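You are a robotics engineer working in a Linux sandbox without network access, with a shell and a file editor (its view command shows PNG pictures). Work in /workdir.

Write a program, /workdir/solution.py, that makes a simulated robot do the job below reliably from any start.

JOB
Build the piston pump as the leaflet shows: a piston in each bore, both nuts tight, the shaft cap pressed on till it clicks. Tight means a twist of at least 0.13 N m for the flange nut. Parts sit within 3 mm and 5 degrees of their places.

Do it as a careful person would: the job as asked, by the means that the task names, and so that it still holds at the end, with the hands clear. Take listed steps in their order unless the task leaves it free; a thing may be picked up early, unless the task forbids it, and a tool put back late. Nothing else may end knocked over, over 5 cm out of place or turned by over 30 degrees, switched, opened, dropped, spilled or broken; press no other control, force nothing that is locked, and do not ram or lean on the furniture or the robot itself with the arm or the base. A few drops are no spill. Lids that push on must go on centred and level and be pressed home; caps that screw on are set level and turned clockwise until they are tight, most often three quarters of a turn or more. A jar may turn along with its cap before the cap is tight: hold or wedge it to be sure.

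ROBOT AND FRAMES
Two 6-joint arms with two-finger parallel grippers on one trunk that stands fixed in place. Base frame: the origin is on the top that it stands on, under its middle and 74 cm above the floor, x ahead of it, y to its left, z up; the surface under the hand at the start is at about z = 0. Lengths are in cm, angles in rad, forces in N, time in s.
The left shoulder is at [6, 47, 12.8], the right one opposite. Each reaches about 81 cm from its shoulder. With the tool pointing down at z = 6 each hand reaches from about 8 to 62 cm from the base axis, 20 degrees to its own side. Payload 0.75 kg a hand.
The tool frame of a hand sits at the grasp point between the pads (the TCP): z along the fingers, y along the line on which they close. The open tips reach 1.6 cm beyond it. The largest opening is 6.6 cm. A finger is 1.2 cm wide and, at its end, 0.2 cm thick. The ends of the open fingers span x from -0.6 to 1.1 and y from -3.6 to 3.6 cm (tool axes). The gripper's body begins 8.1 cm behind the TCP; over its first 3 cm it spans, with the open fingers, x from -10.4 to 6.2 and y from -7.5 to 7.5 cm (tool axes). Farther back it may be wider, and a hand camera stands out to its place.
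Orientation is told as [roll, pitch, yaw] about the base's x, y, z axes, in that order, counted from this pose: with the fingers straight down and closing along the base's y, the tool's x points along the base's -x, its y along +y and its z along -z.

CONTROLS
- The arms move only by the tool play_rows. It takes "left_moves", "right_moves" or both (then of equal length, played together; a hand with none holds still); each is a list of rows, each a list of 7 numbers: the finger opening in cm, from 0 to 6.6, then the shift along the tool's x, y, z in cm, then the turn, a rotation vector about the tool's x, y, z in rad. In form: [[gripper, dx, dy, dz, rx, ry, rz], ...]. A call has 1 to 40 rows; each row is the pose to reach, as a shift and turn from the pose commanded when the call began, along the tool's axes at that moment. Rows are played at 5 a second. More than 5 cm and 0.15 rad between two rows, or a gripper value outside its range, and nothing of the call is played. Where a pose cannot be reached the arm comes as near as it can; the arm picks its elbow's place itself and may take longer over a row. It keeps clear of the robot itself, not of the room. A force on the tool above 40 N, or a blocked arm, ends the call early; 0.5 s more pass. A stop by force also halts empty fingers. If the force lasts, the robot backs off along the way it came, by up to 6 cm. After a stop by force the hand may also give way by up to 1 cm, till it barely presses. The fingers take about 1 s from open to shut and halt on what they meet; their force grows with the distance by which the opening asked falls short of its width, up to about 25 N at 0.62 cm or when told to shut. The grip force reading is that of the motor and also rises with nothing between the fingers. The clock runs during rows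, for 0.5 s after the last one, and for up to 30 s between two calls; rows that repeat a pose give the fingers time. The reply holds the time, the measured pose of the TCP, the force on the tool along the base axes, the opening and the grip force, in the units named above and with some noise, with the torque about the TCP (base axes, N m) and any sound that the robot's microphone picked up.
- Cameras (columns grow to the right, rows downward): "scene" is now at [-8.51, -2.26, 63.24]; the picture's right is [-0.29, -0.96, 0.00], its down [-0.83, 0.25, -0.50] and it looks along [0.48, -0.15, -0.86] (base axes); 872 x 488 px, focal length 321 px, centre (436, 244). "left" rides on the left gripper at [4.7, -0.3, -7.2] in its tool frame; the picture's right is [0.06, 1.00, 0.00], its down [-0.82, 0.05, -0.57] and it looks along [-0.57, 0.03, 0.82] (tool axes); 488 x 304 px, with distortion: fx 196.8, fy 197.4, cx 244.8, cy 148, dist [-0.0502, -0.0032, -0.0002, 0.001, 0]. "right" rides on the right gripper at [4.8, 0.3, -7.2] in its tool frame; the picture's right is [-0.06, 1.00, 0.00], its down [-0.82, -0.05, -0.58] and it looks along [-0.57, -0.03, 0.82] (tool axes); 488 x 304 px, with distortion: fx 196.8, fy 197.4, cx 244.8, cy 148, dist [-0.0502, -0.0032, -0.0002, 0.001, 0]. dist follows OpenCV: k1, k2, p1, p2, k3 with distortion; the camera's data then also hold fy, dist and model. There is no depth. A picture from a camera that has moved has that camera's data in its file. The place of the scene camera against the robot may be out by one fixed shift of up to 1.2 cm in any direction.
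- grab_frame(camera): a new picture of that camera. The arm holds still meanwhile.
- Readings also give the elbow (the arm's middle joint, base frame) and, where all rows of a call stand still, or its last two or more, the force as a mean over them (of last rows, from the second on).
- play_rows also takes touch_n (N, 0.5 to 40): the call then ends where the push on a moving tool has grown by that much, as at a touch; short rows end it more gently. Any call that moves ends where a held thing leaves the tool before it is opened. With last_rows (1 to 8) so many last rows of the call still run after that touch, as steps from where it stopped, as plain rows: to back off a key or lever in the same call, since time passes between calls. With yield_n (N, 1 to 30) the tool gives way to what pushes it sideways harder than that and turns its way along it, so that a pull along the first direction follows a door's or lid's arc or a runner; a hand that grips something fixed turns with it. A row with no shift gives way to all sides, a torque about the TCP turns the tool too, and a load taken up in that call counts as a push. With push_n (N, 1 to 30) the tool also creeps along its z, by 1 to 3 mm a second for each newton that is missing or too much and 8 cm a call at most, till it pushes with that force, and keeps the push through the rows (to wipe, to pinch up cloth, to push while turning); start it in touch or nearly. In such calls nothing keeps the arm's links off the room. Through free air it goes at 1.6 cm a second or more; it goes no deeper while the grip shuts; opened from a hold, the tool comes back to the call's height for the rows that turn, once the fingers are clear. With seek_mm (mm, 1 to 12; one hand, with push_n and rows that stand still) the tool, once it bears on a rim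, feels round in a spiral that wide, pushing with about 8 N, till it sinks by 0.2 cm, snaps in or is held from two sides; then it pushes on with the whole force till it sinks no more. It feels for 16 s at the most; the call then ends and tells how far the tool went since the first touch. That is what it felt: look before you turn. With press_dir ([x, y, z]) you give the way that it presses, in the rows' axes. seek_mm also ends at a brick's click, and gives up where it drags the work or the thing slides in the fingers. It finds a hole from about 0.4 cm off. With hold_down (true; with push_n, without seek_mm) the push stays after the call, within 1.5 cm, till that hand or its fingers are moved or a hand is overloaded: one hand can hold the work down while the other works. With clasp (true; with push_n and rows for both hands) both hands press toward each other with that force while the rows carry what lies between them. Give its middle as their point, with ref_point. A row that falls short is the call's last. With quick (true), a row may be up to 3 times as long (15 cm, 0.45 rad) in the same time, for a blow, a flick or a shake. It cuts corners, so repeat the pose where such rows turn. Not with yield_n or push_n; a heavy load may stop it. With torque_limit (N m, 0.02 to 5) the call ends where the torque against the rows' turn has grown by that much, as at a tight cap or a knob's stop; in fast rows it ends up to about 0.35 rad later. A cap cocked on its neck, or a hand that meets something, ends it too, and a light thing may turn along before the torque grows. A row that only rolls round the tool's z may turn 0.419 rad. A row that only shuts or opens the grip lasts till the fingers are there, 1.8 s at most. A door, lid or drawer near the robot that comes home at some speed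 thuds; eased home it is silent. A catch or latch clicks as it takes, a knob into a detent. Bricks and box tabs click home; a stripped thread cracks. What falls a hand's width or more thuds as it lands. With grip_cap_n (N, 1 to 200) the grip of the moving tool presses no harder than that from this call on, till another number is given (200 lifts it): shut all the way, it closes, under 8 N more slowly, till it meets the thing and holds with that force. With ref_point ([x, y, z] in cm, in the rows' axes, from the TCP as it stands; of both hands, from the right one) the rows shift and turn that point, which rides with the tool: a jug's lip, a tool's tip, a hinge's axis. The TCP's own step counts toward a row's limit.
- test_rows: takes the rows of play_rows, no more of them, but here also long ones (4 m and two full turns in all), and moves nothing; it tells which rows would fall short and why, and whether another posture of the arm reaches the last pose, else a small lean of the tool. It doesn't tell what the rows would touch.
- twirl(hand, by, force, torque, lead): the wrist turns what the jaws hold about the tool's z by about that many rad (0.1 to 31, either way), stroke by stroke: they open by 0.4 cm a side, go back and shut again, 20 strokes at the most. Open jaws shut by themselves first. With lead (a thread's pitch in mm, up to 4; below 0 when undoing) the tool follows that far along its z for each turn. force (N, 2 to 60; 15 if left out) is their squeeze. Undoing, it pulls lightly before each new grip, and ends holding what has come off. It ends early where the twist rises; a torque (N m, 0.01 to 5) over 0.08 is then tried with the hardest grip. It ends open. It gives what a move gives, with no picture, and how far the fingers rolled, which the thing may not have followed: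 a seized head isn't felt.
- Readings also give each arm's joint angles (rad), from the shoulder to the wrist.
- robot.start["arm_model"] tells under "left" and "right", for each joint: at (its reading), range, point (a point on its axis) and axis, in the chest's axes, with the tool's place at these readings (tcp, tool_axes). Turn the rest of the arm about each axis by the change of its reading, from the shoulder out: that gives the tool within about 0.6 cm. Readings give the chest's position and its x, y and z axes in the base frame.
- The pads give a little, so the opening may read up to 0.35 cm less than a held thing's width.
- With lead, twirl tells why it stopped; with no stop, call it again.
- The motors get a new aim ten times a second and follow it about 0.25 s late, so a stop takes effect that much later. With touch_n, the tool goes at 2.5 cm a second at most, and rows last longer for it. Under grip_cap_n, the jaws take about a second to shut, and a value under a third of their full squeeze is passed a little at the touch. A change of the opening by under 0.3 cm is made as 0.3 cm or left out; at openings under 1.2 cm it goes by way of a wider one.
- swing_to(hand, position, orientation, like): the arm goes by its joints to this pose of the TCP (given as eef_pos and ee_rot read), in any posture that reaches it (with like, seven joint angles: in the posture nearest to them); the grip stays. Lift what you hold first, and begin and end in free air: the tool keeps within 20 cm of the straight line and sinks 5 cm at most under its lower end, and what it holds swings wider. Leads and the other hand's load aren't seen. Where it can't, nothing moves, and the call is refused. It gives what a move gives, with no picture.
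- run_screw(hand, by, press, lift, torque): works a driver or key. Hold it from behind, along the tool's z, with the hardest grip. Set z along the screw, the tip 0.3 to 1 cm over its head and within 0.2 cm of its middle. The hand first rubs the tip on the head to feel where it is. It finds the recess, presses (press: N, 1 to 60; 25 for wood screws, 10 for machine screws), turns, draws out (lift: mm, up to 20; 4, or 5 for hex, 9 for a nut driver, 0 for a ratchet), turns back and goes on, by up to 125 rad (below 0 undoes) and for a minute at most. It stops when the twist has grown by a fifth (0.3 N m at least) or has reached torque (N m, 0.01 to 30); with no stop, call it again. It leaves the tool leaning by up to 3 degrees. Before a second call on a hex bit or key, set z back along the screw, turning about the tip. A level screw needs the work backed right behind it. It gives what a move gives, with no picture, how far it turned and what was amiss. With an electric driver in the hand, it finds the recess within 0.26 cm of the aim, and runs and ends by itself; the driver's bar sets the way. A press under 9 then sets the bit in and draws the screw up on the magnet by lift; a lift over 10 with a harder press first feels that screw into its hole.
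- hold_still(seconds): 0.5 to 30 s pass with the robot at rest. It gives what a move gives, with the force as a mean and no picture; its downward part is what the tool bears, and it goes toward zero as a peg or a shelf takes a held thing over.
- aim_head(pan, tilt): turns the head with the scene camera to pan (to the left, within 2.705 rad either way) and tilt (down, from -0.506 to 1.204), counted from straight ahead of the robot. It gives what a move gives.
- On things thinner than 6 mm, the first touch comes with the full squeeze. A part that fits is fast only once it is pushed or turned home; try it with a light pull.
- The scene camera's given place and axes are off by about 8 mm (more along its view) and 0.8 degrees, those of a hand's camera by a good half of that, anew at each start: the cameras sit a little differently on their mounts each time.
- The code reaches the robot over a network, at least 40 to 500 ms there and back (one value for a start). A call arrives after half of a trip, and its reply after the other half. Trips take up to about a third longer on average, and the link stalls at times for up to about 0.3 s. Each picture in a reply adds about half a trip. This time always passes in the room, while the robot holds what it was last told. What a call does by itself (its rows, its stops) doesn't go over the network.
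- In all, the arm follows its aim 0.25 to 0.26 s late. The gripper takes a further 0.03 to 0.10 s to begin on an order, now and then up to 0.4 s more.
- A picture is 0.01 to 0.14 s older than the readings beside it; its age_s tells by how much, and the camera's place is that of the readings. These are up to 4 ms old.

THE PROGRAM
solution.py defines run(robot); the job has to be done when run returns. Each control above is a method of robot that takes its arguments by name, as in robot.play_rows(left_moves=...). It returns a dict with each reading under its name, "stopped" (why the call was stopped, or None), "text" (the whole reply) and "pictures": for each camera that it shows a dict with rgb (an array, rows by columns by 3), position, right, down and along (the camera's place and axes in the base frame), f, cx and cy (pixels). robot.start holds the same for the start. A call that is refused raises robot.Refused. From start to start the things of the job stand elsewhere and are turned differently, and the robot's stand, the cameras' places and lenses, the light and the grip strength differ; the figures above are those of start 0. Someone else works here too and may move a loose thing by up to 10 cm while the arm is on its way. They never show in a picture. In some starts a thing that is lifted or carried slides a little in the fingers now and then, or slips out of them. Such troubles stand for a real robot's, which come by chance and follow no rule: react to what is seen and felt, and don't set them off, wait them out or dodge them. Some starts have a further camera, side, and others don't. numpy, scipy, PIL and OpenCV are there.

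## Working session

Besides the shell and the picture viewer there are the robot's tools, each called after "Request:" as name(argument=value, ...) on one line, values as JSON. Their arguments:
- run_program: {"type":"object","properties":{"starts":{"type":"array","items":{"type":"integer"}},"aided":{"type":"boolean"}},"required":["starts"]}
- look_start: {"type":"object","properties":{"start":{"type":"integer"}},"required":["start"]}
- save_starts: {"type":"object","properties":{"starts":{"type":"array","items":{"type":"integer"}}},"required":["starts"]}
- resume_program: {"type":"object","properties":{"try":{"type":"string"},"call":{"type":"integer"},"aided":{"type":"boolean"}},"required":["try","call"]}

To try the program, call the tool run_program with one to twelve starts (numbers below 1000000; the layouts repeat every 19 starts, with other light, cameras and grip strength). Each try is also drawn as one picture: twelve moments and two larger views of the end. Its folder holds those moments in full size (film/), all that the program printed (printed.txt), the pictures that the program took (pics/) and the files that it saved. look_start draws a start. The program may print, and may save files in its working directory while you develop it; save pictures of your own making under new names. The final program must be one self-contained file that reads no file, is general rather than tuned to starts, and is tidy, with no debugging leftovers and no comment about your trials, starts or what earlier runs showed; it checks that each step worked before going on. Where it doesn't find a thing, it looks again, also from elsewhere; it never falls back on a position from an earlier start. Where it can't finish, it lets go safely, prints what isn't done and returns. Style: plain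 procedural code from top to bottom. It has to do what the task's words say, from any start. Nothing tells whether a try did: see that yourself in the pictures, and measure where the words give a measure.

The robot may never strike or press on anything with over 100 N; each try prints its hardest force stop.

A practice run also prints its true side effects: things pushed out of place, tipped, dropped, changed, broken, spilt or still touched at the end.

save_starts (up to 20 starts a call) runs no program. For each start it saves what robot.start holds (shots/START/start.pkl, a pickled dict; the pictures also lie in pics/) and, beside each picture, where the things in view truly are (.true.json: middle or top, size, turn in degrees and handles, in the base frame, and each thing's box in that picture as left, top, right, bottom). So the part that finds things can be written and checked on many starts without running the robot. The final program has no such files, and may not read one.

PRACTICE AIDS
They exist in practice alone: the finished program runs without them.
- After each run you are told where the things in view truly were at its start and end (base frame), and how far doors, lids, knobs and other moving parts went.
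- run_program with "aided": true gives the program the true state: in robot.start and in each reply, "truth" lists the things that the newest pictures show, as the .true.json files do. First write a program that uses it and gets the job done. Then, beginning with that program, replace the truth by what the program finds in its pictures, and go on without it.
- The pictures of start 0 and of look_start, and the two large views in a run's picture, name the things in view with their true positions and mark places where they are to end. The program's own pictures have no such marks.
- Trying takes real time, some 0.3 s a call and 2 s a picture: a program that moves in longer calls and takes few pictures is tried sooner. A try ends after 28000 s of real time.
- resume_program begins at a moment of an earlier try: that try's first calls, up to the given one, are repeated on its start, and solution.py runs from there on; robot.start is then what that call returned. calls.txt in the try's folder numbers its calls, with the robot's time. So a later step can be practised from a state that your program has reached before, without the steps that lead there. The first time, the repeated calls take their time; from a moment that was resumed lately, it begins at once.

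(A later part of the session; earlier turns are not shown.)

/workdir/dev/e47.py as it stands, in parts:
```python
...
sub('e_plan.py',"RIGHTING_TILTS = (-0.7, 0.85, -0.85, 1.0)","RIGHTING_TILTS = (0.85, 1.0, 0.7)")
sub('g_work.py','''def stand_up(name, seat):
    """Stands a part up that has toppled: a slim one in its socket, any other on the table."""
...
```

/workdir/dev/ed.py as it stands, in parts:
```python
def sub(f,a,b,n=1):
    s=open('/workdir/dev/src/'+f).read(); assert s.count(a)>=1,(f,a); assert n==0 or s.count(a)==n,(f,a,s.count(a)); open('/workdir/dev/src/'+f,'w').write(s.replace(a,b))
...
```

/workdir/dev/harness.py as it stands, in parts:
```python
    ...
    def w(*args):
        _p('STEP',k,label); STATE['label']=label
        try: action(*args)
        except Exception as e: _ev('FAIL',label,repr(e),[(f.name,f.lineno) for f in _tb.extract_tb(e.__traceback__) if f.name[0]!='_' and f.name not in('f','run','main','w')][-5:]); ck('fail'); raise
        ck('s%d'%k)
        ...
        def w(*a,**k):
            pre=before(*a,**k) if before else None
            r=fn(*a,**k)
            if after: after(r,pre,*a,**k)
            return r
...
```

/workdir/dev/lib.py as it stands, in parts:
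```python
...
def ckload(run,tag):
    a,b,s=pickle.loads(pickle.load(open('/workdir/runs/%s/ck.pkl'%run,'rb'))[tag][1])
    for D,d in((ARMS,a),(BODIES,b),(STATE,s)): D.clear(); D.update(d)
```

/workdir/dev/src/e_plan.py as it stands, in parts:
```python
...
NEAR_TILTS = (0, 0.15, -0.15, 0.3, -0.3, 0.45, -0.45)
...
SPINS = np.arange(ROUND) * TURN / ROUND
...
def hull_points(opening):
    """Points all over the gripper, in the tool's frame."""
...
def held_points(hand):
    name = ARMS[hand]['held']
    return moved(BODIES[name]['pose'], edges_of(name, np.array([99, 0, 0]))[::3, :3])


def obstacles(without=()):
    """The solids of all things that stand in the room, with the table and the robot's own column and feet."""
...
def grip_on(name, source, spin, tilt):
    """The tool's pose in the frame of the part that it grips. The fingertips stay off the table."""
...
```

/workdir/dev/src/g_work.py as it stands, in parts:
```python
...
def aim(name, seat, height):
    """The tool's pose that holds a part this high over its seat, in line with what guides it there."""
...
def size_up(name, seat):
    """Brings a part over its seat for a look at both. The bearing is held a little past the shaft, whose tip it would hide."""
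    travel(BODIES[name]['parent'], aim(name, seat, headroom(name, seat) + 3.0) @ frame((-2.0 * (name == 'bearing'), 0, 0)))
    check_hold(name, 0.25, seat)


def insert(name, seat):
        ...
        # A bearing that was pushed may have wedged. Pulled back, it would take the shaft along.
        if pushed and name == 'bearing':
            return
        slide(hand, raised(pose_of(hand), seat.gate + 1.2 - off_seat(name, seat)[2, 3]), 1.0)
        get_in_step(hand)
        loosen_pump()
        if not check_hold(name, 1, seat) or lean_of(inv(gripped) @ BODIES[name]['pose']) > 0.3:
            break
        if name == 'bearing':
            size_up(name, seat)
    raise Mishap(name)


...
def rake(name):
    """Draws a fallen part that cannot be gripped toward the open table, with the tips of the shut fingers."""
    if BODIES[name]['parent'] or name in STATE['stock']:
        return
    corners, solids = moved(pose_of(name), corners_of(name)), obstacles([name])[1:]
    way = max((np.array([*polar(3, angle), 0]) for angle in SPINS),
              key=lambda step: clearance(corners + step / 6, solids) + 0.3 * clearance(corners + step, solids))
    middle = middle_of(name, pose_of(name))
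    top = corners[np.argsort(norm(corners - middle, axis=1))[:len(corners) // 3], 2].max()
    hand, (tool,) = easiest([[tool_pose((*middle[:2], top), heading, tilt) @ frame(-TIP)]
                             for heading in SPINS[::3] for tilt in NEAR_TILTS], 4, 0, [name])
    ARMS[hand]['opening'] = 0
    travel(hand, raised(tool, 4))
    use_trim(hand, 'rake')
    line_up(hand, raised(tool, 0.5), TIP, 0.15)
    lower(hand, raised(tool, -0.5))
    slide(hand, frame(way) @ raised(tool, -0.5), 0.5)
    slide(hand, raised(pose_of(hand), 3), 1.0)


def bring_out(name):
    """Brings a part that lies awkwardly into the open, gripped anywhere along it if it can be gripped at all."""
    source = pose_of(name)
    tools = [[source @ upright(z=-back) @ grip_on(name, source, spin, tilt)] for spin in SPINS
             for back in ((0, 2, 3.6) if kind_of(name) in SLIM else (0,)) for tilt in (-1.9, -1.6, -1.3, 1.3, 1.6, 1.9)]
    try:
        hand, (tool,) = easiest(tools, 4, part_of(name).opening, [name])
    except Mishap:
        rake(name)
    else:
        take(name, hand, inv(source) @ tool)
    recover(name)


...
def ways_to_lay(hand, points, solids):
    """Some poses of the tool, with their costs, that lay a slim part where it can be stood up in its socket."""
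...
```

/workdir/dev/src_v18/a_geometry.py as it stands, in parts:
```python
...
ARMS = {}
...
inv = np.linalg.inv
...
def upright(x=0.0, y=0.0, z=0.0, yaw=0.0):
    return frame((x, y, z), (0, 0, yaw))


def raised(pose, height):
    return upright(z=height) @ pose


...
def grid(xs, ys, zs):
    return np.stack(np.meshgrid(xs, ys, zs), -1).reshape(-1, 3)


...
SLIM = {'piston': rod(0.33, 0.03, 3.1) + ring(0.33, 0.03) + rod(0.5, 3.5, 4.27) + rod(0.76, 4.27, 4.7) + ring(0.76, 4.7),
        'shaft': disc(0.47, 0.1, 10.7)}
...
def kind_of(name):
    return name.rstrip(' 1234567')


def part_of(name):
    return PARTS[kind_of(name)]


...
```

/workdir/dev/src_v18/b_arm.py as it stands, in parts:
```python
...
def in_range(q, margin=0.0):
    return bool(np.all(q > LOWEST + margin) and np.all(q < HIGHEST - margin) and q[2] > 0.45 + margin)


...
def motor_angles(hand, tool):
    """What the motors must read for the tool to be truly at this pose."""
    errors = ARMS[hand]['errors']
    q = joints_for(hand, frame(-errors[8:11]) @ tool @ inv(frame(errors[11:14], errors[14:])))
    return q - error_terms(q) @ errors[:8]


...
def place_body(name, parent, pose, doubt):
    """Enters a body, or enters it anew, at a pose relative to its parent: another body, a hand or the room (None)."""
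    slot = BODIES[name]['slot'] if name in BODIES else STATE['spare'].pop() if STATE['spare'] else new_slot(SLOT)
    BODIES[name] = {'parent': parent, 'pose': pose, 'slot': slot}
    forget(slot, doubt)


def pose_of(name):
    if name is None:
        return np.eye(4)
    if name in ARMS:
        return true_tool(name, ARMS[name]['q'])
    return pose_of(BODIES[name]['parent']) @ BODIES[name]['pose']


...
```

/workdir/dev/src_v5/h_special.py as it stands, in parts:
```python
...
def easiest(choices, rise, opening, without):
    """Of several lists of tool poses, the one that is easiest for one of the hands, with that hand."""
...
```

Request:
run_program(starts=[143,140,145,151,6,4])

```text
start 143: the program ran to its end; ended at 373 s after 197 calls; force stops 0; side effects: none; picture: runs/085_start143/film.png
truly, at the start (base frame, cm): valve plate middle [46.4, 33.8, 2.7], turned -95.0 degrees; cylinder barrel middle [20.3, -10.8, 2.5], turned -121.0 degrees; guide collar middle [22.3, -22.0, 1.9], turned -109.0 degrees; retainer plate middle [45.7, 25.4, 2.6], turned -95.0 degrees; piston middle [18.3, 25.4, 3.6], turned -113.0 degrees; piston middle [16.7, 21.7, 3.6], turned -113.0 degrees; piston middle [15.2, 18.0, 3.6], turned -113.0 degrees; piston middle [13.6, 14.3, 3.6], turned -113.0 degrees; piston middle [21.2, 22.0, 3.6], turned -113.0 degrees; piston middle [19.6, 18.3, 3.6], turned -113.0 degrees; piston middle [18.1, 14.6, 3.6], turned -113.0 degrees; drive shaft middle [18.7, -32.4, 6.6], turned -109.0 degrees; thrust plate middle [44.9, 16.9, 2.7], turned -95.0 degrees; shaft bearing middle [20.4, -27.1, 1.8], turned -109.0 degrees; pump housing middle [44.5, -24.1, 4.9], turned -100.0 degrees; flange nut middle [17.8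, -20.4, 1.9], turned -109.0 degrees
truly, at the end (base frame, cm): valve plate middle [46.4, 33.8, 2.7], turned -95.0 degrees; cylinder barrel middle [20.3, -10.8, 2.5], turned -121.0 degrees; guide collar middle [22.3, -22.0, 1.9], turned -109.0 degrees; retainer plate middle [45.7, 25.4, 2.6], turned -95.0 degrees; piston middle [18.3, 25.3, 3.6], turned -2.0 degrees; piston middle [16.7, 21.7, 3.6], turned -113.0 degrees; piston middle [15.2, 18.0, 3.6], turned -113.0 degrees; piston middle [13.6, 14.2, 3.6], turned 161.0 degrees; piston middle [21.2, 22.0, 3.6], turned -113.0 degrees; piston middle [19.6, 18.3, 3.6], turned -113.0 degrees; piston middle [18.1, 14.6, 3.6], turned -113.0 degrees; drive shaft middle [18.7, -32.4, 6.6], turned 153.0 degrees; thrust plate middle [44.9, 16.9, 2.7], turned -95.0 degrees; shaft bearing middle [20.3, -27.2, 1.8], turned -109.0 degrees; pump housing middle [44.5, -24.1, 4.9], turned -100.0 degrees; flange nut middle [17.8, -20.5, 1.9], turned -109.0 degrees
62 FOUND piston 1 None [46.77  0.64  0.54 -0.99  1.27  1.05]
88 RESULT [('piston 1', 1)]
113 FOUND shaft None [49.5  -2.71  0.87  1.04  1.34 -1.14]
141 RESULT [('piston 1', 1), ('shaft', 1)]
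169 FOUND piston 4 None [49.17  6.24  0.62  2.    0.31 -2.1 ]
196 RESULT [('piston 1', 1), ('shaft', 1), ('piston 4', 1)]
197 END OK

start 140: the program ran to its end; ended at 740 s after 363 calls; force stops 0; side effects: none; picture: runs/085_start140/film.png
truly, at the start (base frame, cm): valve plate middle [37.0, 20.9, 2.7], turned -61.0 degrees; cylinder barrel middle [25.8, -19.5, 2.5], turned -121.0 degrees; guide collar middle [15.0, -21.7, 1.9], turned -119.0 degrees; retainer plate middle [41.2, 13.5, 2.6], turned -61.0 degrees; piston middle [7.3, 24.3, 3.6], turned -91.0 degrees; piston middle [7.3, 20.3, 3.6], turned -91.0 degrees; piston middle [7.2, 16.3, 3.6], turned -91.0 degrees; piston middle [7.2, 12.3, 3.6], turned -91.0 degrees; piston middle [11.3, 22.2, 3.6], turned -91.0 degrees; piston middle [11.2, 18.2, 3.6], turned -91.0 degrees; piston middle [11.2, 14.2, 3.6], turned -91.0 degrees; drive shaft middle [9.7, -31.3, 6.6], turned -119.0 degrees; thrust plate middle [45.4, 6.1, 2.7], turned -61.0 degrees; shaft bearing middle [12.2, -26.4, 1.8], turned -119.0 degrees; pump housing middle [40.2, -23.3, 4.9], turned -84.0 degrees; flange nut middle [10.8, -19.4, 1.9], turned -119.0 degrees
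truly, at the end (base frame, cm): valve plate middle [37.0, 20.9, 2.7], turned -61.0 degrees; cylinder barrel middle [25.8, -19.5, 2.5], turned -121.0 degrees; guide collar middle [15.0, -21.9, 1.9], turned -119.0 degrees; retainer plate middle [41.2, 13.5, 2.6], turned -61.0 degrees; piston middle [7.3, 24.3, 3.6], turned 114.0 degrees; piston middle [7.3, 20.3, 3.6], turned -91.0 degrees; piston middle [7.2, 16.3, 3.6], turned -91.0 degrees; piston middle [49.7, 7.3, 2.1], turned 29.0 degrees; piston middle [11.3, 22.2, 3.6], turned -91.0 degrees; piston middle [11.2, 18.2, 3.6], turned -91.0 degrees; piston middle [11.2, 14.2, 3.6], turned -91.0 degrees; drive shaft middle [9.7, -31.4, 6.6], turned 140.0 degrees; thrust plate middle [45.5, 6.1, 2.7], turned -42.0 degrees; shaft bearing middle [12.2, -26.6, 1.8], turned -119.0 degrees; pump housing middle [40.2, -23.3, 4.9], turned -84.0 degrees; flange nut middle [10.8, -19.6, 1.9], turned -119.0 degrees
163 FOUND shaft None [42.39 -8.02  0.81 -1.61  0.87  1.64]
173 MISHAP shaft [] [42.48 -8.41  4.63]
189 FOUND shaft None [ 17.18 -16.     0.42  -1.21   1.18   1.38]
217 RESULT [('piston 1', 2), ('shaft', 3)]
362 STUCK the piston 4 was not found
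362 RESULT [('piston 1', 2), ('shaft', 3)]
363 END OK

start 145: the program ran to its end; ended at 449 s after 236 calls; force stops 0; side effects: none; picture: runs/085_start145/film.png
truly, at the start (base frame, cm): valve plate middle [46.2, 25.2, 2.7], turned -83.0 degrees; cylinder barrel middle [18.4, -13.2, 2.5], turned -128.0 degrees; guide collar middle [26.1, -30.6, 1.9], turned -128.0 degrees; retainer plate middle [47.2, 16.7, 2.6], turned -83.0 degrees; piston middle [14.4, 24.9, 3.6], turned -75.0 degrees; piston middle [15.4, 21.1, 3.6], turned -75.0 degrees; piston middle [16.5, 17.2, 3.6], turned -75.0 degrees; piston middle [17.6, 13.4, 3.6], turned -75.0 degrees; piston middle [18.8, 24.1, 3.6], turned -75.0 degrees; piston middle [19.8, 20.2, 3.6], turned -75.0 degrees; piston middle [20.9, 16.4, 3.6], turned -75.0 degrees; drive shaft middle [19.4, -39.2, 6.6], turned -128.0 degrees; thrust plate middle [48.2, 8.3, 2.7], turned -83.0 degrees; shaft bearing middle [22.6, -34.8, 1.8], turned -128.0 degrees; pump housing middle [38.9, -30.3, 4.9], turned -83.0 degrees; flange nut middle [22.4, -27.6, 1.9], turned -128.0 degrees
truly, at the end (base frame, cm): valve plate middle [46.2, 25.2, 2.7], turned -83.0 degrees; cylinder barrel middle [18.4, -13.2, 2.5], turned -128.0 degrees; guide collar middle [26.1, -30.6, 1.9], turned -128.0 degrees; retainer plate middle [47.2, 16.7, 2.6], turned -83.0 degrees; piston middle [14.4, 25.0, 3.6], turned 47.0 degrees; piston middle [15.4, 21.1, 3.6], turned -75.0 degrees; piston middle [16.5, 17.2, 3.6], turned -75.0 degrees; piston middle [17.6, 13.4, 3.6], turned -99.0 degrees; piston middle [18.8, 24.1, 3.6], turned -75.0 degrees; piston middle [19.8, 20.2, 3.6], turned -75.0 degrees; piston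 middle [20.9, 16.4, 3.6], turned -75.0 degrees; drive shaft middle [19.4, -39.2, 6.6], turned 165.0 degrees; thrust plate middle [48.2, 8.3, 2.7], turned -83.0 degrees; shaft bearing middle [22.6, -34.8, 1.8], turned -128.0 degrees; pump housing middle [38.9, -30.3, 4.9], turned -83.0 degrees; flange nut middle [22.4, -27.6, 1.9], turned -128.0 degrees
129 FOUND shaft None [43.04 -3.92  0.98  1.05  1.32 -1.04]
153 RESULT [('piston 1', 2), ('shaft', 1)]
181 FOUND piston 4 None [44.86 -4.08  0.33 -1.58  0.81  1.83]
192 MISHAP piston 4 [] [44.81 -4.22  4.19]
210 FOUND piston 4 None [38.52 -3.05  0.67  0.76  1.38 -0.67]
234 RESULT [('piston 1', 2), ('shaft', 1), ('piston 4', 2)]
236 END OK

start 151: the program ran to its end; ended at 423 s after 224 calls; force stops 0; side effects: none; picture: runs/085_start151/film.png
truly, at the start (base frame, cm): valve plate middle [33.3, -33.5, 2.7], turned 117.0 degrees; cylinder barrel middle [27.8, 13.4, 2.5], turned 133.0 degrees; guide collar middle [9.7, 20.3, 1.9], turned 112.0 degrees; retainer plate middle [29.4, -26.0, 2.6], turned 117.0 degrees; piston middle [45.5, -4.9, 3.6], turned 154.0 degrees; piston middle [41.9, -3.1, 3.6], turned 154.0 degrees; piston middle [38.3, -1.4, 3.6], turned 154.0 degrees; piston middle [34.7, 0.4, 3.6], turned 154.0 degrees; piston middle [41.9, -7.6, 3.6], turned 154.0 degrees; piston middle [38.4, -5.9, 3.6], turned 154.0 degrees; piston middle [34.8, -4.1, 3.6], turned 154.0 degrees; drive shaft middle [5.6, 30.5, 6.6], turned 112.0 degrees; thrust plate middle [25.4, -18.4, 2.7], turned 117.0 degrees; shaft bearing middle [7.9, 25.5, 1.8], turned 112.0 degrees; pump housing middle [-8.0, 14.6, 4.9], turned 165.0 degrees; flange nut middle [14.2, 22.1, 1.9], turned 112.0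 degrees
truly, at the end (base frame, cm): valve plate middle [33.3, -33.5, 2.7], turned 117.0 degrees; cylinder barrel middle [27.8, 13.4, 2.5], turned 133.0 degrees; guide collar middle [9.7, 20.3, 1.9], turned 112.0 degrees; retainer plate middle [29.4, -26.0, 2.6], turned 117.0 degrees; piston middle [45.5, -5.0, 3.6], turned -152.0 degrees; piston middle [42.0, -3.2, 3.6], turned 154.0 degrees; piston middle [38.4, -1.5, 3.6], turned 154.0 degrees; piston middle [34.8, 0.3, 3.6], turned 144.0 degrees; piston middle [42.0, -7.7, 3.6], turned 154.0 degrees; piston middle [38.4, -5.9, 3.6], turned 154.0 degrees; piston middle [34.8, -4.1, 3.6], turned 154.0 degrees; drive shaft middle [5.7, 30.5, 6.6], turned -135.0 degrees; thrust plate middle [25.4, -18.4, 2.7], turned 117.0 degrees; shaft bearing middle [7.9, 25.5, 1.8], turned 112.0 degrees; pump housing middle [-8.0, 14.6, 4.9], turned 165.0 degrees; flange nut middle [14.2, 22.1, 1.9], turned 112.0 degrees
135 FOUND shaft None [43.18 -0.21  0.99 -0.98  1.35  0.98]
158 RESULT [('piston 1', 2), ('shaft', 1)]
183 FOUND piston 4 None [54.42 -1.31  0.63 -1.72  0.78  1.85]
189 MISHAP piston 4 [] [54.42 -1.31  0.63]
197 FOUND piston 4 None [56.89  0.27  0.56 -1.67  0.82  1.81]
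223 RESULT [('piston 1', 2), ('shaft', 1), ('piston 4', 2)]
224 END OK

start 6: the program ran to its end; ended at 490 s after 261 calls; force stops 0; side effects: pump shaft is still touched; picture: runs/085_start6/film.png
truly, at the start (base frame, cm): valve plate middle [29.0, -44.7, 2.7], turned 96.0 degrees; cylinder barrel middle [61.4, 1.3, 2.5], turned 121.0 degrees; guide collar middle [64.0, 13.9, 1.9], turned 104.0 degrees; retainer plate middle [28.1, -36.2, 2.6], turned 96.0 degrees; piston middle [50.8, -43.9, 3.6], turned 57.0 degrees; piston middle [53.0, -40.6, 3.6], turned 57.0 degrees; piston middle [55.1, -37.2, 3.6], turned 57.0 degrees; piston middle [57.3, -33.8, 3.6], turned 57.0 degrees; piston middle [48.5, -40.1, 3.6], turned 57.0 degrees; piston middle [50.7, -36.7, 3.6], turned 57.0 degrees; piston middle [52.8, -33.4, 3.6], turned 57.0 degrees; drive shaft middle [61.4, 24.6, 6.6], turned 104.0 degrees; thrust plate middle [27.2, -27.8, 2.7], turned 96.0 degrees; shaft bearing middle [62.9, 19.3, 1.8], turned 104.0 degrees; pump housing middle [40.6, 12.7, 4.9], turned 72.0 degrees; flange nut middle [68.7, 15.1, 1.9], turned 104.0 degrees
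truly, at the end (base frame, cm): valve plate middle [29.0, -44.7, 2.7], turned 96.0 degrees; cylinder barrel middle [61.8, 1.1, 2.5], turned 123.0 degrees; guide collar middle [64.1, 13.9, 1.9], turned 103.0 degrees; retainer plate middle [28.1, -36.2, 2.6], turned 96.0 degrees; piston middle [50.9, -43.9, 3.6], turned -54.0 degrees; piston middle [53.0, -40.6, 3.6], turned 58.0 degrees; piston middle [55.2, -37.2, 3.6], turned 58.0 degrees; piston middle [57.3, -33.8, 3.6], turned 58.0 degrees; piston middle [48.6, -40.1, 3.6], turned 58.0 degrees; piston middle [50.7, -36.7, 3.6], turned 58.0 degrees; piston middle [52.9, -33.4, 3.6], turned 58.0 degrees; drive shaft middle [56.8, 17.3, 15.6], turned 49.0 degrees; thrust plate middle [27.2, -27.8, 2.7], turned 96.0 degrees; shaft bearing middle [63.0, 19.3, 1.8], turned 103.0 degrees; pump housing middle [40.6, 12.7, 4.9], turned 72.0 degrees; flange nut middle [68.7, 15.0, 1.9], turned 103.0 degrees
255 TEXT left hand out of reach, approached as far as the arm can: row 3 (row 3: the arm can't take that pose
257 TEXT left hand out of reach, approached as far as the arm can: row 3 (row 3: the arm can't take that pose
258 REFUSED swing_to it found no way there; nothing moved
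259 TEXT left hand out of reach, approached as far as the arm can: row 2 (row 2: joint 4, 6 at its end (1 is 
260 TEXT left hand out of reach, approached as far as the arm can: row 2 (row 2: joint 4, 6 at its end (1 is 
261 REFUSED play_rows row 1 steps farther than a row can; nothing moved
261 EXC None Refused('row 1 steps farther than a row can; nothing moved') [('push_down', 1316), ('lower', 1306), ('follow', 509), ('send', 487), ('call', 68)]

start 4: the program ran to its end; ended at 343 s after 190 calls; force stops 0; side effects: none; picture: runs/085_start4/film.png
truly, at the start (base frame, cm): valve plate middle [1.6, -30.3, 2.7], turned 77.0 degrees; cylinder barrel middle [33.0, 10.9, 2.5], turned 97.0 degrees; guide collar middle [20.2, 18.1, 1.9], turned 87.0 degrees; retainer plate middle [3.6, -22.0, 2.6], turned 77.0 degrees; piston middle [23.6, -33.5, 3.6], turned 100.0 degrees; piston middle [22.9, -29.6, 3.6], turned 100.0 degrees; piston middle [22.2, -25.7, 3.6], turned 100.0 degrees; piston middle [21.5, -21.7, 3.6], turned 100.0 degrees; piston middle [19.3, -32.3, 3.6], turned 100.0 degrees; piston middle [18.6, -28.3, 3.6], turned 100.0 degrees; piston middle [17.9, -24.4, 3.6], turned 100.0 degrees; drive shaft middle [20.7, 29.1, 6.6], turned 87.0 degrees; thrust plate middle [5.6, -13.8, 2.7], turned 77.0 degrees; shaft bearing middle [20.6, 23.6, 1.8], turned 87.0 degrees; pump housing middle [1.4, 25.9, 4.9], turned 104.0 degrees; flange nut middle [25.0, 17.9, 1.9], turned 87.0 degrees
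truly, at the end (base frame, cm): valve plate middle [1.6, -30.3, 2.7], turned 77.0 degrees; cylinder barrel middle [33.0, 10.9, 2.5], turned 97.0 degrees; guide collar middle [20.2, 18.2, 1.9], turned 87.0 degrees; retainer plate middle [3.6, -22.0, 2.6], turned 77.0 degrees; piston middle [23.6, -33.5, 3.6], turned -34.0 degrees; piston middle [22.9, -29.6, 3.6], turned 100.0 degrees; piston middle [22.2, -25.7, 3.6], turned 100.0 degrees; piston middle [21.5, -21.7, 3.6], turned -165.0 degrees; piston middle [19.3, -32.3, 3.6], turned 100.0 degrees; piston middle [18.6, -28.3, 3.6], turned 100.0 degrees; piston middle [17.9, -24.4, 3.6], turned 100.0 degrees; drive shaft middle [20.8, 29.2, 6.6], turned -86.0 degrees; thrust plate middle [5.6, -13.8, 2.7], turned 77.0 degrees; shaft bearing middle [20.7, 23.7, 1.8], turned 87.0 degrees; pump housing middle [1.4, 25.9, 4.9], turned 104.0 degrees; flange nut middle [25.0, 18.0, 1.9], turned 87.0 degrees
57 FOUND piston 1 None [34.32  1.95  0.72  0.77  1.4  -0.79]
84 RESULT [('piston 1', 1)]
111 FOUND shaft None [39.91  2.51  0.73 -1.04  1.24  0.97]
137 RESULT [('piston 1', 1), ('shaft', 1)]
163 FOUND piston 4 None [38.86 -4.6   0.69  1.65  0.76 -1.61]
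189 RESULT [('piston 1', 1), ('shaft', 1), ('piston 4', 1)]
190 END OK
```

```bash
cd /workdir/dev; grep -v "^    fit\|^  look" /workdir/runs/085_start6/trace.txt | sed -n '/laid shaft/,$p' | cut -c1-200 | head -170
```

```text
== checkpoint laid shaft call 124 t 218.9 cpu 30
  LOOK AT [58.69 -5.89  0.  ] 24 0
  travel 125 left [32. 47. 36.] miss [-0.03  0.04 -0.03] t 224.6
  travel 126 right [ 44.5  -16.96  24.  ] miss [ 0.15  0.01 -0.07] t 228.0
  LOOK AT [57.16 -1.5   2.15] 8 0
  travel 128 right [52.68 -5.48 10.15] miss [ 0.1  -0.01 -0.05] t 234.7
  LOOK AT [57.16 -1.5   2.15] 8 0.9
  travel 130 right [ 57.83 -13.48  10.15] miss [-0.05  0.1   0.36] t 241.0
!! FOUND shaft None [61.21 -5.83  0.85 -1.6   0.95  1.55]
!! MISHAP shaft ['bring_out', 'rake', 'easiest'] [61.21 -5.83  0.85]
== checkpoint mishap131 call 131 t 241.0 cpu 38
  grip 132 6.6 -> width 6.61 force 0.1
    slide 133 [ 57.81 -13.57  13.9 ]
  LOOK AT [61.21 -5.83  0.  ] 24 0
  travel 134 right [ 46.78 -16.59  24.  ] miss [-0.19 -0.05  0.13] t 247.8
  LOOK AT [57.78 -1.55  0.74] 8 0
  travel 136 right [53.27 -5.51  8.74] miss [-0.04  0.   -0.13] t 252.1
  LOOK AT [57.78 -1.55  0.74] 8 0.9
  travel 138 right [ 58.37 -13.54   8.74] miss [ 0.09 -0.01  0.01] t 258.1
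!! FOUND shaft None [61.22 -5.51  0.71 -1.59  0.88  1.62]
!! MISHAP shaft ['bring_out', 'rake', 'easiest'] [61.22 -5.51  0.71]
== checkpoint mishap139 call 139 t 258.1 cpu 43
  grip 140 6.6 -> width 6.61 force 0.0
    slide 141 [ 58.15 -13.56  12.78]
  LOOK AT [61.22 -5.51  0.  ] 24 0
  travel 142 right [ 46.83 -16.33  24.  ] miss [0.17 0.13 0.27] t 265.1
  LOOK AT [57.99 -1.46  0.74] 8 0
  travel 144 right [53.47 -5.41  8.74] miss [ 0.04 -0.07 -0.13] t 269.4
  LOOK AT [57.99 -1.46  0.74] 8 0.9
  travel 146 right [ 58.57 -13.44   8.74] miss [ 0.07 -0.09 -0.11] t 275.1
!! FOUND shaft None [61.2  -5.78  0.7  -1.58  0.89  1.62]
!! MISHAP shaft ['bring_out', 'rake', 'easiest'] [61.2  -5.78  0.7 ]
== checkpoint mishap147 call 147 t 275.1 cpu 47
  grip 148 6.6 -> width 6.61 force 0.1
    slide 149 [ 58.45 -13.51  12.83]
  LOOK AT [61.2  -5.78  0.  ] 24 0
  travel 150 right [ 46.77 -16.55  24.  ] miss [-0.06  0.02  0.15] t 281.8
  LOOK AT [58.13 -1.48  0.74] 8 0
  travel 152 right [53.61 -5.43  8.74] miss [ 0.02 -0.09 -0.16] t 286.2
  LOOK AT [58.13 -1.48  0.74] 8 0.9
  travel 154 right [ 58.7  -13.47   8.74] miss [ 0.09 -0.15 -0.23] t 292.0
!! FOUND shaft None [61.18 -5.71  0.61 -1.57  0.89  1.62]
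!! MISHAP shaft ['bring_out', 'rake', 'easiest'] [61.18 -5.71  0.61]
== checkpoint mishap155 call 155 t 292.0 cpu 52
  grip 156 6.6 -> width 6.61 force 0.1
    slide 157 [ 58.41 -13.44  13.08]
  LOOK AT [61.18 -5.71  0.  ] 24 0
  travel 158 right [ 46.77 -16.5   24.  ] miss [-0.07 -0.08  0.2 ] t 298.7
  LOOK AT [57.46 -2.02  0.74] 8 0
  travel 160 right [52.95 -5.97  8.74] miss [ 0.08 -0.05 -0.21] t 302.9
  LOOK AT [57.46 -2.02  0.74] 8 0.9
  travel 162 right [ 58.03 -14.01   8.74] miss [-0.03  0.12  0.19] t 308.6
!! FOUND shaft None [61.38 -5.7   0.53 -1.59  0.79  1.59]
!! MISHAP shaft ['bring_out', 'rake', 'easiest'] [61.38 -5.7   0.53]
== checkpoint mishap163 call 163 t 308.6 cpu 57
  grip 164 6.6 -> width 6.61 force 0.1
    slide 165 [ 58.03 -14.32  12.72]
  LOOK AT [61.38 -5.7   0.  ] 24 0
  travel 166 right [ 46.96 -16.46  24.  ] miss [-0.02 -0.04  0.13] t 315.3
  LOOK AT [57.66 -1.92  0.74] 8 0
  travel 168 right [53.14 -5.87  8.74] miss [ 0.19  0.02 -0.11] t 319.4
  LOOK AT [57.66 -1.92  0.74] 8 0.9
  travel 170 right [ 58.22 -13.91   8.74] miss [ 0.04 -0.15 -0.23] t 325.3
!! FOUND shaft None [61.12 -5.71  0.59 -1.57  0.89  1.63]
!! MISHAP shaft ['bring_out', 'rake', 'easiest'] [61.12 -5.71  0.59]
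== checkpoint mishap171 call 171 t 325.3 cpu 61
  grip 172 6.6 -> width 6.61 force 0.0
    slide 173 [ 58.04 -13.85  13.1 ]
  LOOK AT [61.12 -5.71  0.  ] 24 0
  travel 174 right [ 46.72 -16.5   24.  ] miss [0.12 0.05 0.17] t 332.0
  LOOK AT [57.37 -2.11  0.74] 8 0
  travel 176 right [52.86 -6.06  8.74] miss [ 0.16 -0.08 -0.14] t 336.1
  LOOK AT [57.37 -2.11  0.74] 8 0.9
  travel 178 right [ 57.94 -14.1    8.74] miss [0.01 0.14 0.32] t 342.1
!! FOUND shaft None [61.25 -5.99  0.7  -1.57  0.88  1.64]
!! MISHAP shaft ['bring_out', 'rake', 'easiest'] [61.25 -5.99  0.7 ]
== checkpoint mishap179 call 179 t 342.1 cpu 66
  grip 180 6.6 -> width 6.61 force 0.1
    slide 181 [ 57.81 -14.34  12.4 ]
  LOOK AT [61.25 -5.99  0.  ] 24 0
  travel 182 right [ 46.79 -16.72  24.  ] miss [-0.09 -0.08  0.13] t 348.9
  LOOK AT [58.15 -1.62  0.74] 8 0
  travel 184 right [53.62 -5.56  8.74] miss [ 0.12 -0.05 -0.08] t 353.4
  LOOK AT [58.15 -1.62  0.74] 8 0.9
  travel 186 right [ 58.69 -13.61   8.74] miss [ 0.05 -0.08 -0.16] t 359.2
!! FOUND shaft None [60.64 -5.15  0.73 -1.58  0.93  1.57]
TAKE shaft left tilt 0.85 [60.64 -5.15  0.73]
  travel 188 right [ 32. -47.  36.] miss [-0.12  0.08  0.09] t 364.9
  travel 189 left [56.49  2.27 13.47] miss [ 0.13  0.02 -0.15] t 370.7
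    dive 191 [ 0.5 -2.6  2.5] rot [4. 0. 3.] n 1 trim [ 3.  2.  2.  1. -1.  1.]
    dive 193 [0.4 1.8 3.5] rot [-2.  4.  4.] n 2 trim [ 1.  4.  5. -1. -5. -0.]
    dive 194 [0.5 0.9 3.7] rot [ 4.  2. -1.] n 3 trim [ 0.  6.  5.  0. -6. -1.]
    dive 195 [1.1 1.  3.6] rot [ 2.  5. -4.] n 4 trim [ 0.  7.  6. -2. -6.  2.]
    dive 196 [0.8 1.2 3.6] rot [1. 4. 1.] n 5 trim [-0.  8.  8. -3. -8.  2.]
    dive 197 [0.5 0.9 3.6] rot [ 4.  4. -1.] n 6 trim [-1. 10.  7. -2. -7.  1.]
    dive 198 [0.1 0.6 3.5] rot [4. 4. 1.] n 7 trim [-1. 12.  6. -0. -7. -1.]
  grip 199 0 -> width 1.51 force 33.1
    slide 200 [56.58  2.2   4.91]
  hold True [-4.83 -0.07 -7.72 -0.    0.95  0.01]
PUT shaft shaft rack [ 5.5   2.2   1.2  -0.   -0.   -2.24]
  travel 205 left [58.61 25.49 15.41] miss [ 1.59  3.98 -1.08] t 412.6
  hold True [-4.9  -0.04 -7.66  0.    0.96  0.  ]
    dive 208 [-0.8 -1.4 -1.4] rot [ 2. -7.  0.] n 1 trim [  1.  -2.   1. -13.  -5.  18.]
  hold True [-4.94 -0.08 -7.61 -0.    0.96  0.01]
    dive 210 [0.9 1.7 4.8] rot [ 0. 11.  3.] n 2 trim [ -1.   2.   0.  14.  -4. -13.]
    dive 211 [0.9 0.9 4.5] rot [-1.  7. -0.] n 3 trim [-1.  4.  1.  4. -5. -3.]
    dive 212 [1.8 0.3 4.6] rot [-0.  9. -0.] n 4 trim [-1.  6.  3. -8. -4.  7.]
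    dive 213 [2.2 0.1 4.5] rot [-0. 12. -2.] n 5 trim [  0.   7.   4. -15.  -2.  14.]
    dive 214 [ 1.1 -0.3  4.4] rot [3. 9. 2.] n 6 trim [ 1.  9.  4. -4. -1.  2.]
    dive 215 [1.1 0.6 4.3] rot [ 5.  6. -2.] n 7 trim [-0. 11.  4. -0. -2. -0.]
    dive 216 [ -3.8  -2.1 -11.4] rot [ -8. -24.   6.] n 8 trim [ 0.  6.  4. -9. -5.  8.]
    dive 217 [-3.1 -0.1 -7.4] rot [ -3. -14.   1.] n 8 trim [ 0.  6.  4. -9. -5.  8.]
    lower 218 [58.55 25.55 10.25] lag [-1.1  0.3 -0.1] [-4.0, 2.8, 6.1]
    lower 219 [58.7  25.4  10.22] lag [-0.1 -0.1  5.4] [-4.3, 1.7, 9.1]
    lower 220 [58.85 25.39 10.18] lag [ 1.5  0.2 10.5] [-5.5, 0.5, 11.6]
    lower 221 [58.86 25.3  10.13] lag [ 2.  -0.5 11.2] [-3.7, 1.5, 12.3]
  pushed 221 left 0.52 [ 4.5 -0.7  5.2]
    lower 222 [58.91 25.29 10.15] lag [0.5 0.1 1. ] [-2.1, 0.2, 6.9]
  hold True [-7.68 -0.06 -4.09  0.    1.22  0.03]
    slide 224 [58.77 25.33 13.02]
  hold True [-7.67 -0.05 -4.25  0.    1.19  0.03]
!! TEXT left hand out of reach, approached as far as the arm can: row 3 (row 3: the arm can't take that pose
    dive 226 [-23.6   2.   15.4] rot [ -83. -133.  -22.] n 8 trim [ 0.  6.  4. -9. -5.  8.]
!! REFUSED swing_to it found no way there; nothing moved
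!! TEXT left hand out of reach, approached as far as the arm can: row 1 (row 1: the arm can't take that pose
    dive 228 [-22.9   1.7  16.1] rot [ -79. -132.  -26.] n 8 trim [ 0.  6.  4. -9. -5.  8.]
!! REFUSED swing_to it found no way there; nothing moved
!! TEXT left hand out of reach, approached as far as the arm can: row 1 (row 1: the arm can't take that pose
    dive 230 [-23.2   2.   16.5] rot [ -83. -136.  -26.] n 8 trim [ 0.  6.  4. -9. -5.  8.]
!! REFUSED swing_to it found no way there; nothing moved
!! TEXT left hand out of reach, approached as far as the arm can: row 1 (row 1: the arm can't take that pose
    dive 232 [-22.9   1.4  17.6] rot [ -83. -139.  -27.] n 8 trim [ 0.  6.  4. -9. -5.  8.]
!! REFUSED swing_to it found no way there; nothing moved
    dive 234 [-18.4  -3.   30.4] rot [ -87. -122.  -15.] n 8 trim [ 0.  6.  4. -9. -5.  8.]
!! TEXT left hand out of reach, approached as far as the arm can: row 3 (row 3: the arm can't take that pose
    dive 236 [-11.1  -4.9  36.8] rot [-77. -78.  -4.] n 8 trim [ 0.  6.  4. -9. -5.  8.]
!! REFUSED swing_to it found no way there; nothing moved
!! TEXT left hand out of reach, approached as far as the arm can: row 1 (row 1: the arm can't take that pose
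    dive 238 [-10.4  -5.8  37.3] rot [-66. -80. -10.] n 8 trim [ 0.  6.  4. -9. -5.  8.]
!! REFUSED swing_to it found no way there; nothing moved
!! TEXT left hand out of reach, approached as far as the arm can: row 1 (row 1: the arm can't take that pose
    dive 240 [-12.1  -7.6  45.1] rot [-68. -91. -10.] n 8 trim [ 0.  6.  4. -9. -5.  8.]
!! TEXT left hand out of reach, approached as far as the arm can: row 1 (row 1: the arm can't take that pose
    lower 241 [59.95 23.51 16.74] lag [ -3.2 -10.9   8. ] [-3.2, 1.9, -1.2]
    lower 242 [60.08 22.99 17.35] lag [  0.1 -15.3  18.3] [2.0, 0.8, -0.1]
  pushed 242 left 7.30 [ -8.2 -12.5  73. ]
    lower 243 [59.33 21.33 18.39] lag [ -1.6 -18.3   9.7] [-6.2, 3.2, -2.1]
  hold True [-7.63  0.01 -4.73  0.    1.1   0.  ]
    slide 245 [58.47 19.84 16.41]
  hold True [-7.58  0.01 -4.87  0.    1.08  0.  ]
    dive 248 [-3.3  2.2 -7. ] rot [-12. -15.  -5.] n 9 trim [  0.   4.   2. -13.  -2.  12.]
    dive 249 [-2.3  1.4 -7. ] rot [ -6. -12.  -4.] n 10 trim [-0.  1.  1. -7. -1.  6.]
    dive 250 [-1.9  1.1 -4.2] rot [-7. -9. -1.] n 11 trim [ -0.  -0.   0. -14.   1.  12.]
!! TEXT left hand out of reach, approached as far as the arm can: row 2 (row 2: the arm can't take that pose
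    dive 251 [-6.1 -0.4 -7.2] rot [-32. -34. -18.] n 11 trim [ -0.  -0.   0. -14.   1.  12.]
!! TEXT left hand out of reach, approached as far as the arm can: row 3 (row 3: the arm can't take that pose
    dive 253 [-6.4 -8.4 -0.6] rot [-36. -34. -19.] n 11 trim [ -0.  -0.   0. -14.   1.  12.]
!! TEXT left hand out of reach, approached as far as the arm can: row 3 (row 3: the arm can't take that pose
    dive 255 [ -5.8 -20.    5. ] rot [-17. -38.   4.] n 11 trim [ -0.  -0.   0. -14.   1.  12.]
!! TEXT left hand out of reach, approached as far as the arm can: row 3 (row 3: the arm can't take that pose
    dive 257 [ -8.3 -22.1   5.1] rot [-23. -56.   6.] n 11 trim [ -0.  -0.   0. -14.   1.  12.]
!! REFUSED swing_to it found no way there; nothing moved
!! TEXT left hand out of reach, approached as far as the arm can: row 2 (row 2: joint 4, 6 at its end (1 is 
    dive 259 [-11.5 -45.1  41.3] rot [-43. -87.  32.] n 11 trim [ -0.  -0.   0. -14.   1.  12.]
!! TEXT left hand out of reach, approached as far as the arm can: row 2 (row 2: joint 4, 6 at its end (1 is 
    lower 260 [57.48 16.59 19.88] lag [ -6.7 -85.8  39.6] [0.7, 0.8, -5.7]
!! REFUSED play_rows row 1 steps farther than a row can; nothing moved
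!! EXC None Refused('row 1 steps farther than a row can; nothing moved') [('push_down', 1316), ('lower', 1306), ('follow', 509), ('send', 487), ('call', 68)]
== checkpoint end call 261 t 490.1 cpu 73
```

View /workdir/runs/085_start6/film.png

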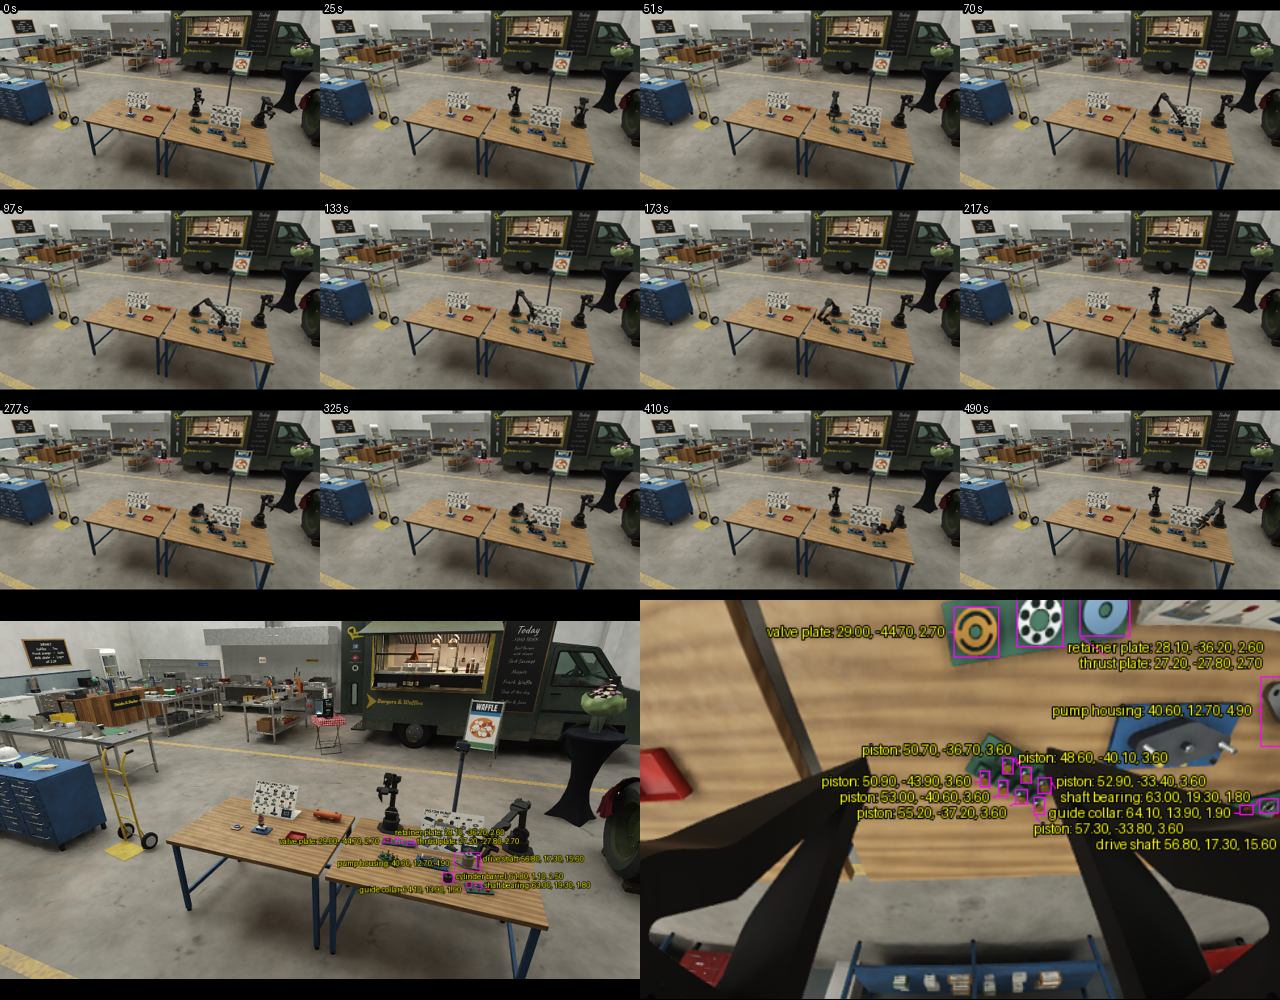

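```bash
cd /workdir/dev; cat > e48.py <<'E'
from ed import *
sub('g_work.py','''    tools = [[source @ upright(z=-back) @ grip_on(name, source, spin, tilt)] for spin in SPINS
             for back in ((0, 2, 3.6) if kind_of(name) in SLIM else (0,)) for tilt in (-1.9, -1.6, -1.3, 1.3, 1.6, 1.9)]
''','''    tools = [[source @ upright(z=-back) @ grip_on(name, source, spin, side * tilt)]
             for spin, side, tilt in grid(SPINS, (-1, 1), (1.0, 1.3, 1.6, 1.9, 2.15))
             for back in ((0, 2, 3.6) if kind_of(name) in SLIM else (0,))]
''')
sub('g_work.py',"for heading in SPINS[::3] for tilt in NEAR_TILTS], 4, 0, [name])","for heading in SPINS[::3] for tilt in (*NEAR_TILTS, 0.6, 0.75)], 4, 0, [name])")
sub('g_work.py','''            break
        if name == 'bearing':
            size_up(name, seat)
''','''            break
        if not in_range(motor_angles(hand, aim(name, seat, seat.gate + 2.5))):
            break
        if name == 'bearing':
            size_up(name, seat)
''')
s=open('/workdir/dev/src/h_special.py').read().rstrip('\n')+'\n\n\n'; open('/workdir/dev/src/h_special.py','w').write(s)
E
PYTHONPATH=. python3 e48.py; python3 und.py; cat > /tmp/b3.py <<'E'
exec(open('/workdir/dev/lib.py').read())
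ckload('085_start6','mishap139'); name='shaft'; source=pose_of(name)
tools = [[source @ upright(z=-back) @ grip_on(name, source, spin, side * tilt)]
             for spin, side, tilt in grid(SPINS, (-1, 1), (1.0, 1.3, 1.6, 1.9, 2.15))
             for back in ((0, 2, 3.6) if kind_of(name) in SLIM else (0,))]
hand,(tool,)=easiest(tools,4,part_of(name).opening,[name]); print(hand,tool,motor_angles(hand,tool))
place_body(name,hand,inv(tool)@source,np.zeros(6)); ARMS[hand]['held']=name; ARMS[hand]['width']=1.4; ARMS[hand]['q']=motor_angles(hand,raised(tool,4))
solids, points = obstacles([name]), np.vstack([hull_points(ARMS[hand]['width'] + 1), held_points(hand)])
t=time.time(); ways=ways_to_lay(hand,points,solids); print(time.time()-t,len(ways),ways and min(ways,key=lambda w:w[0]))
E
python3 /tmp/b3.py; tail -c 200 src/h_special.py | cat -A | tail -5; for f in src/*.py; do tail -n 3 $f | cat -A | cut -c1-50; echo; done
```

```text
unused ['run', 'fit_pistons']
long []
        except Mishap as mishap:$
            recover(mishap.args[0])$
    raise Stuck(f'{name} does not get tight')$
$
$
    return [data for sort, data in shape if sort =
$
$

    arm['command'], arm['in step'] = arm['q'] if r
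$
$

    return view_of(hand, STATE['robot'].grab_frame
$
$

        STATE['cov'][:, slot] *= signs$
$
$

    return note(STATE['robot'].hold_still(seconds=
$
$

            find(name)$
$
$

    raise Stuck(f'the {name} could not be brought 
$
$

    raise Stuck(f'{name} does not get tight')$
$
$

        clear_hands()$
    except Exception as trouble:$
        print(f'The hands could not be cleared: {t
Traceback (most recent call last):
  File "/tmp/b3.py", line 6, in <module>
    hand,(tool,)=easiest(tools,4,part_of(name).opening,[name]); print(hand,tool,motor_angles(hand,tool))
                 ~~~~~~~^^^^^^^^^^^^^^^^^^^^^^^^^^^^^^^^^^^^^^
  File "src", line 1144, in easiest
Mishap: shaft
```

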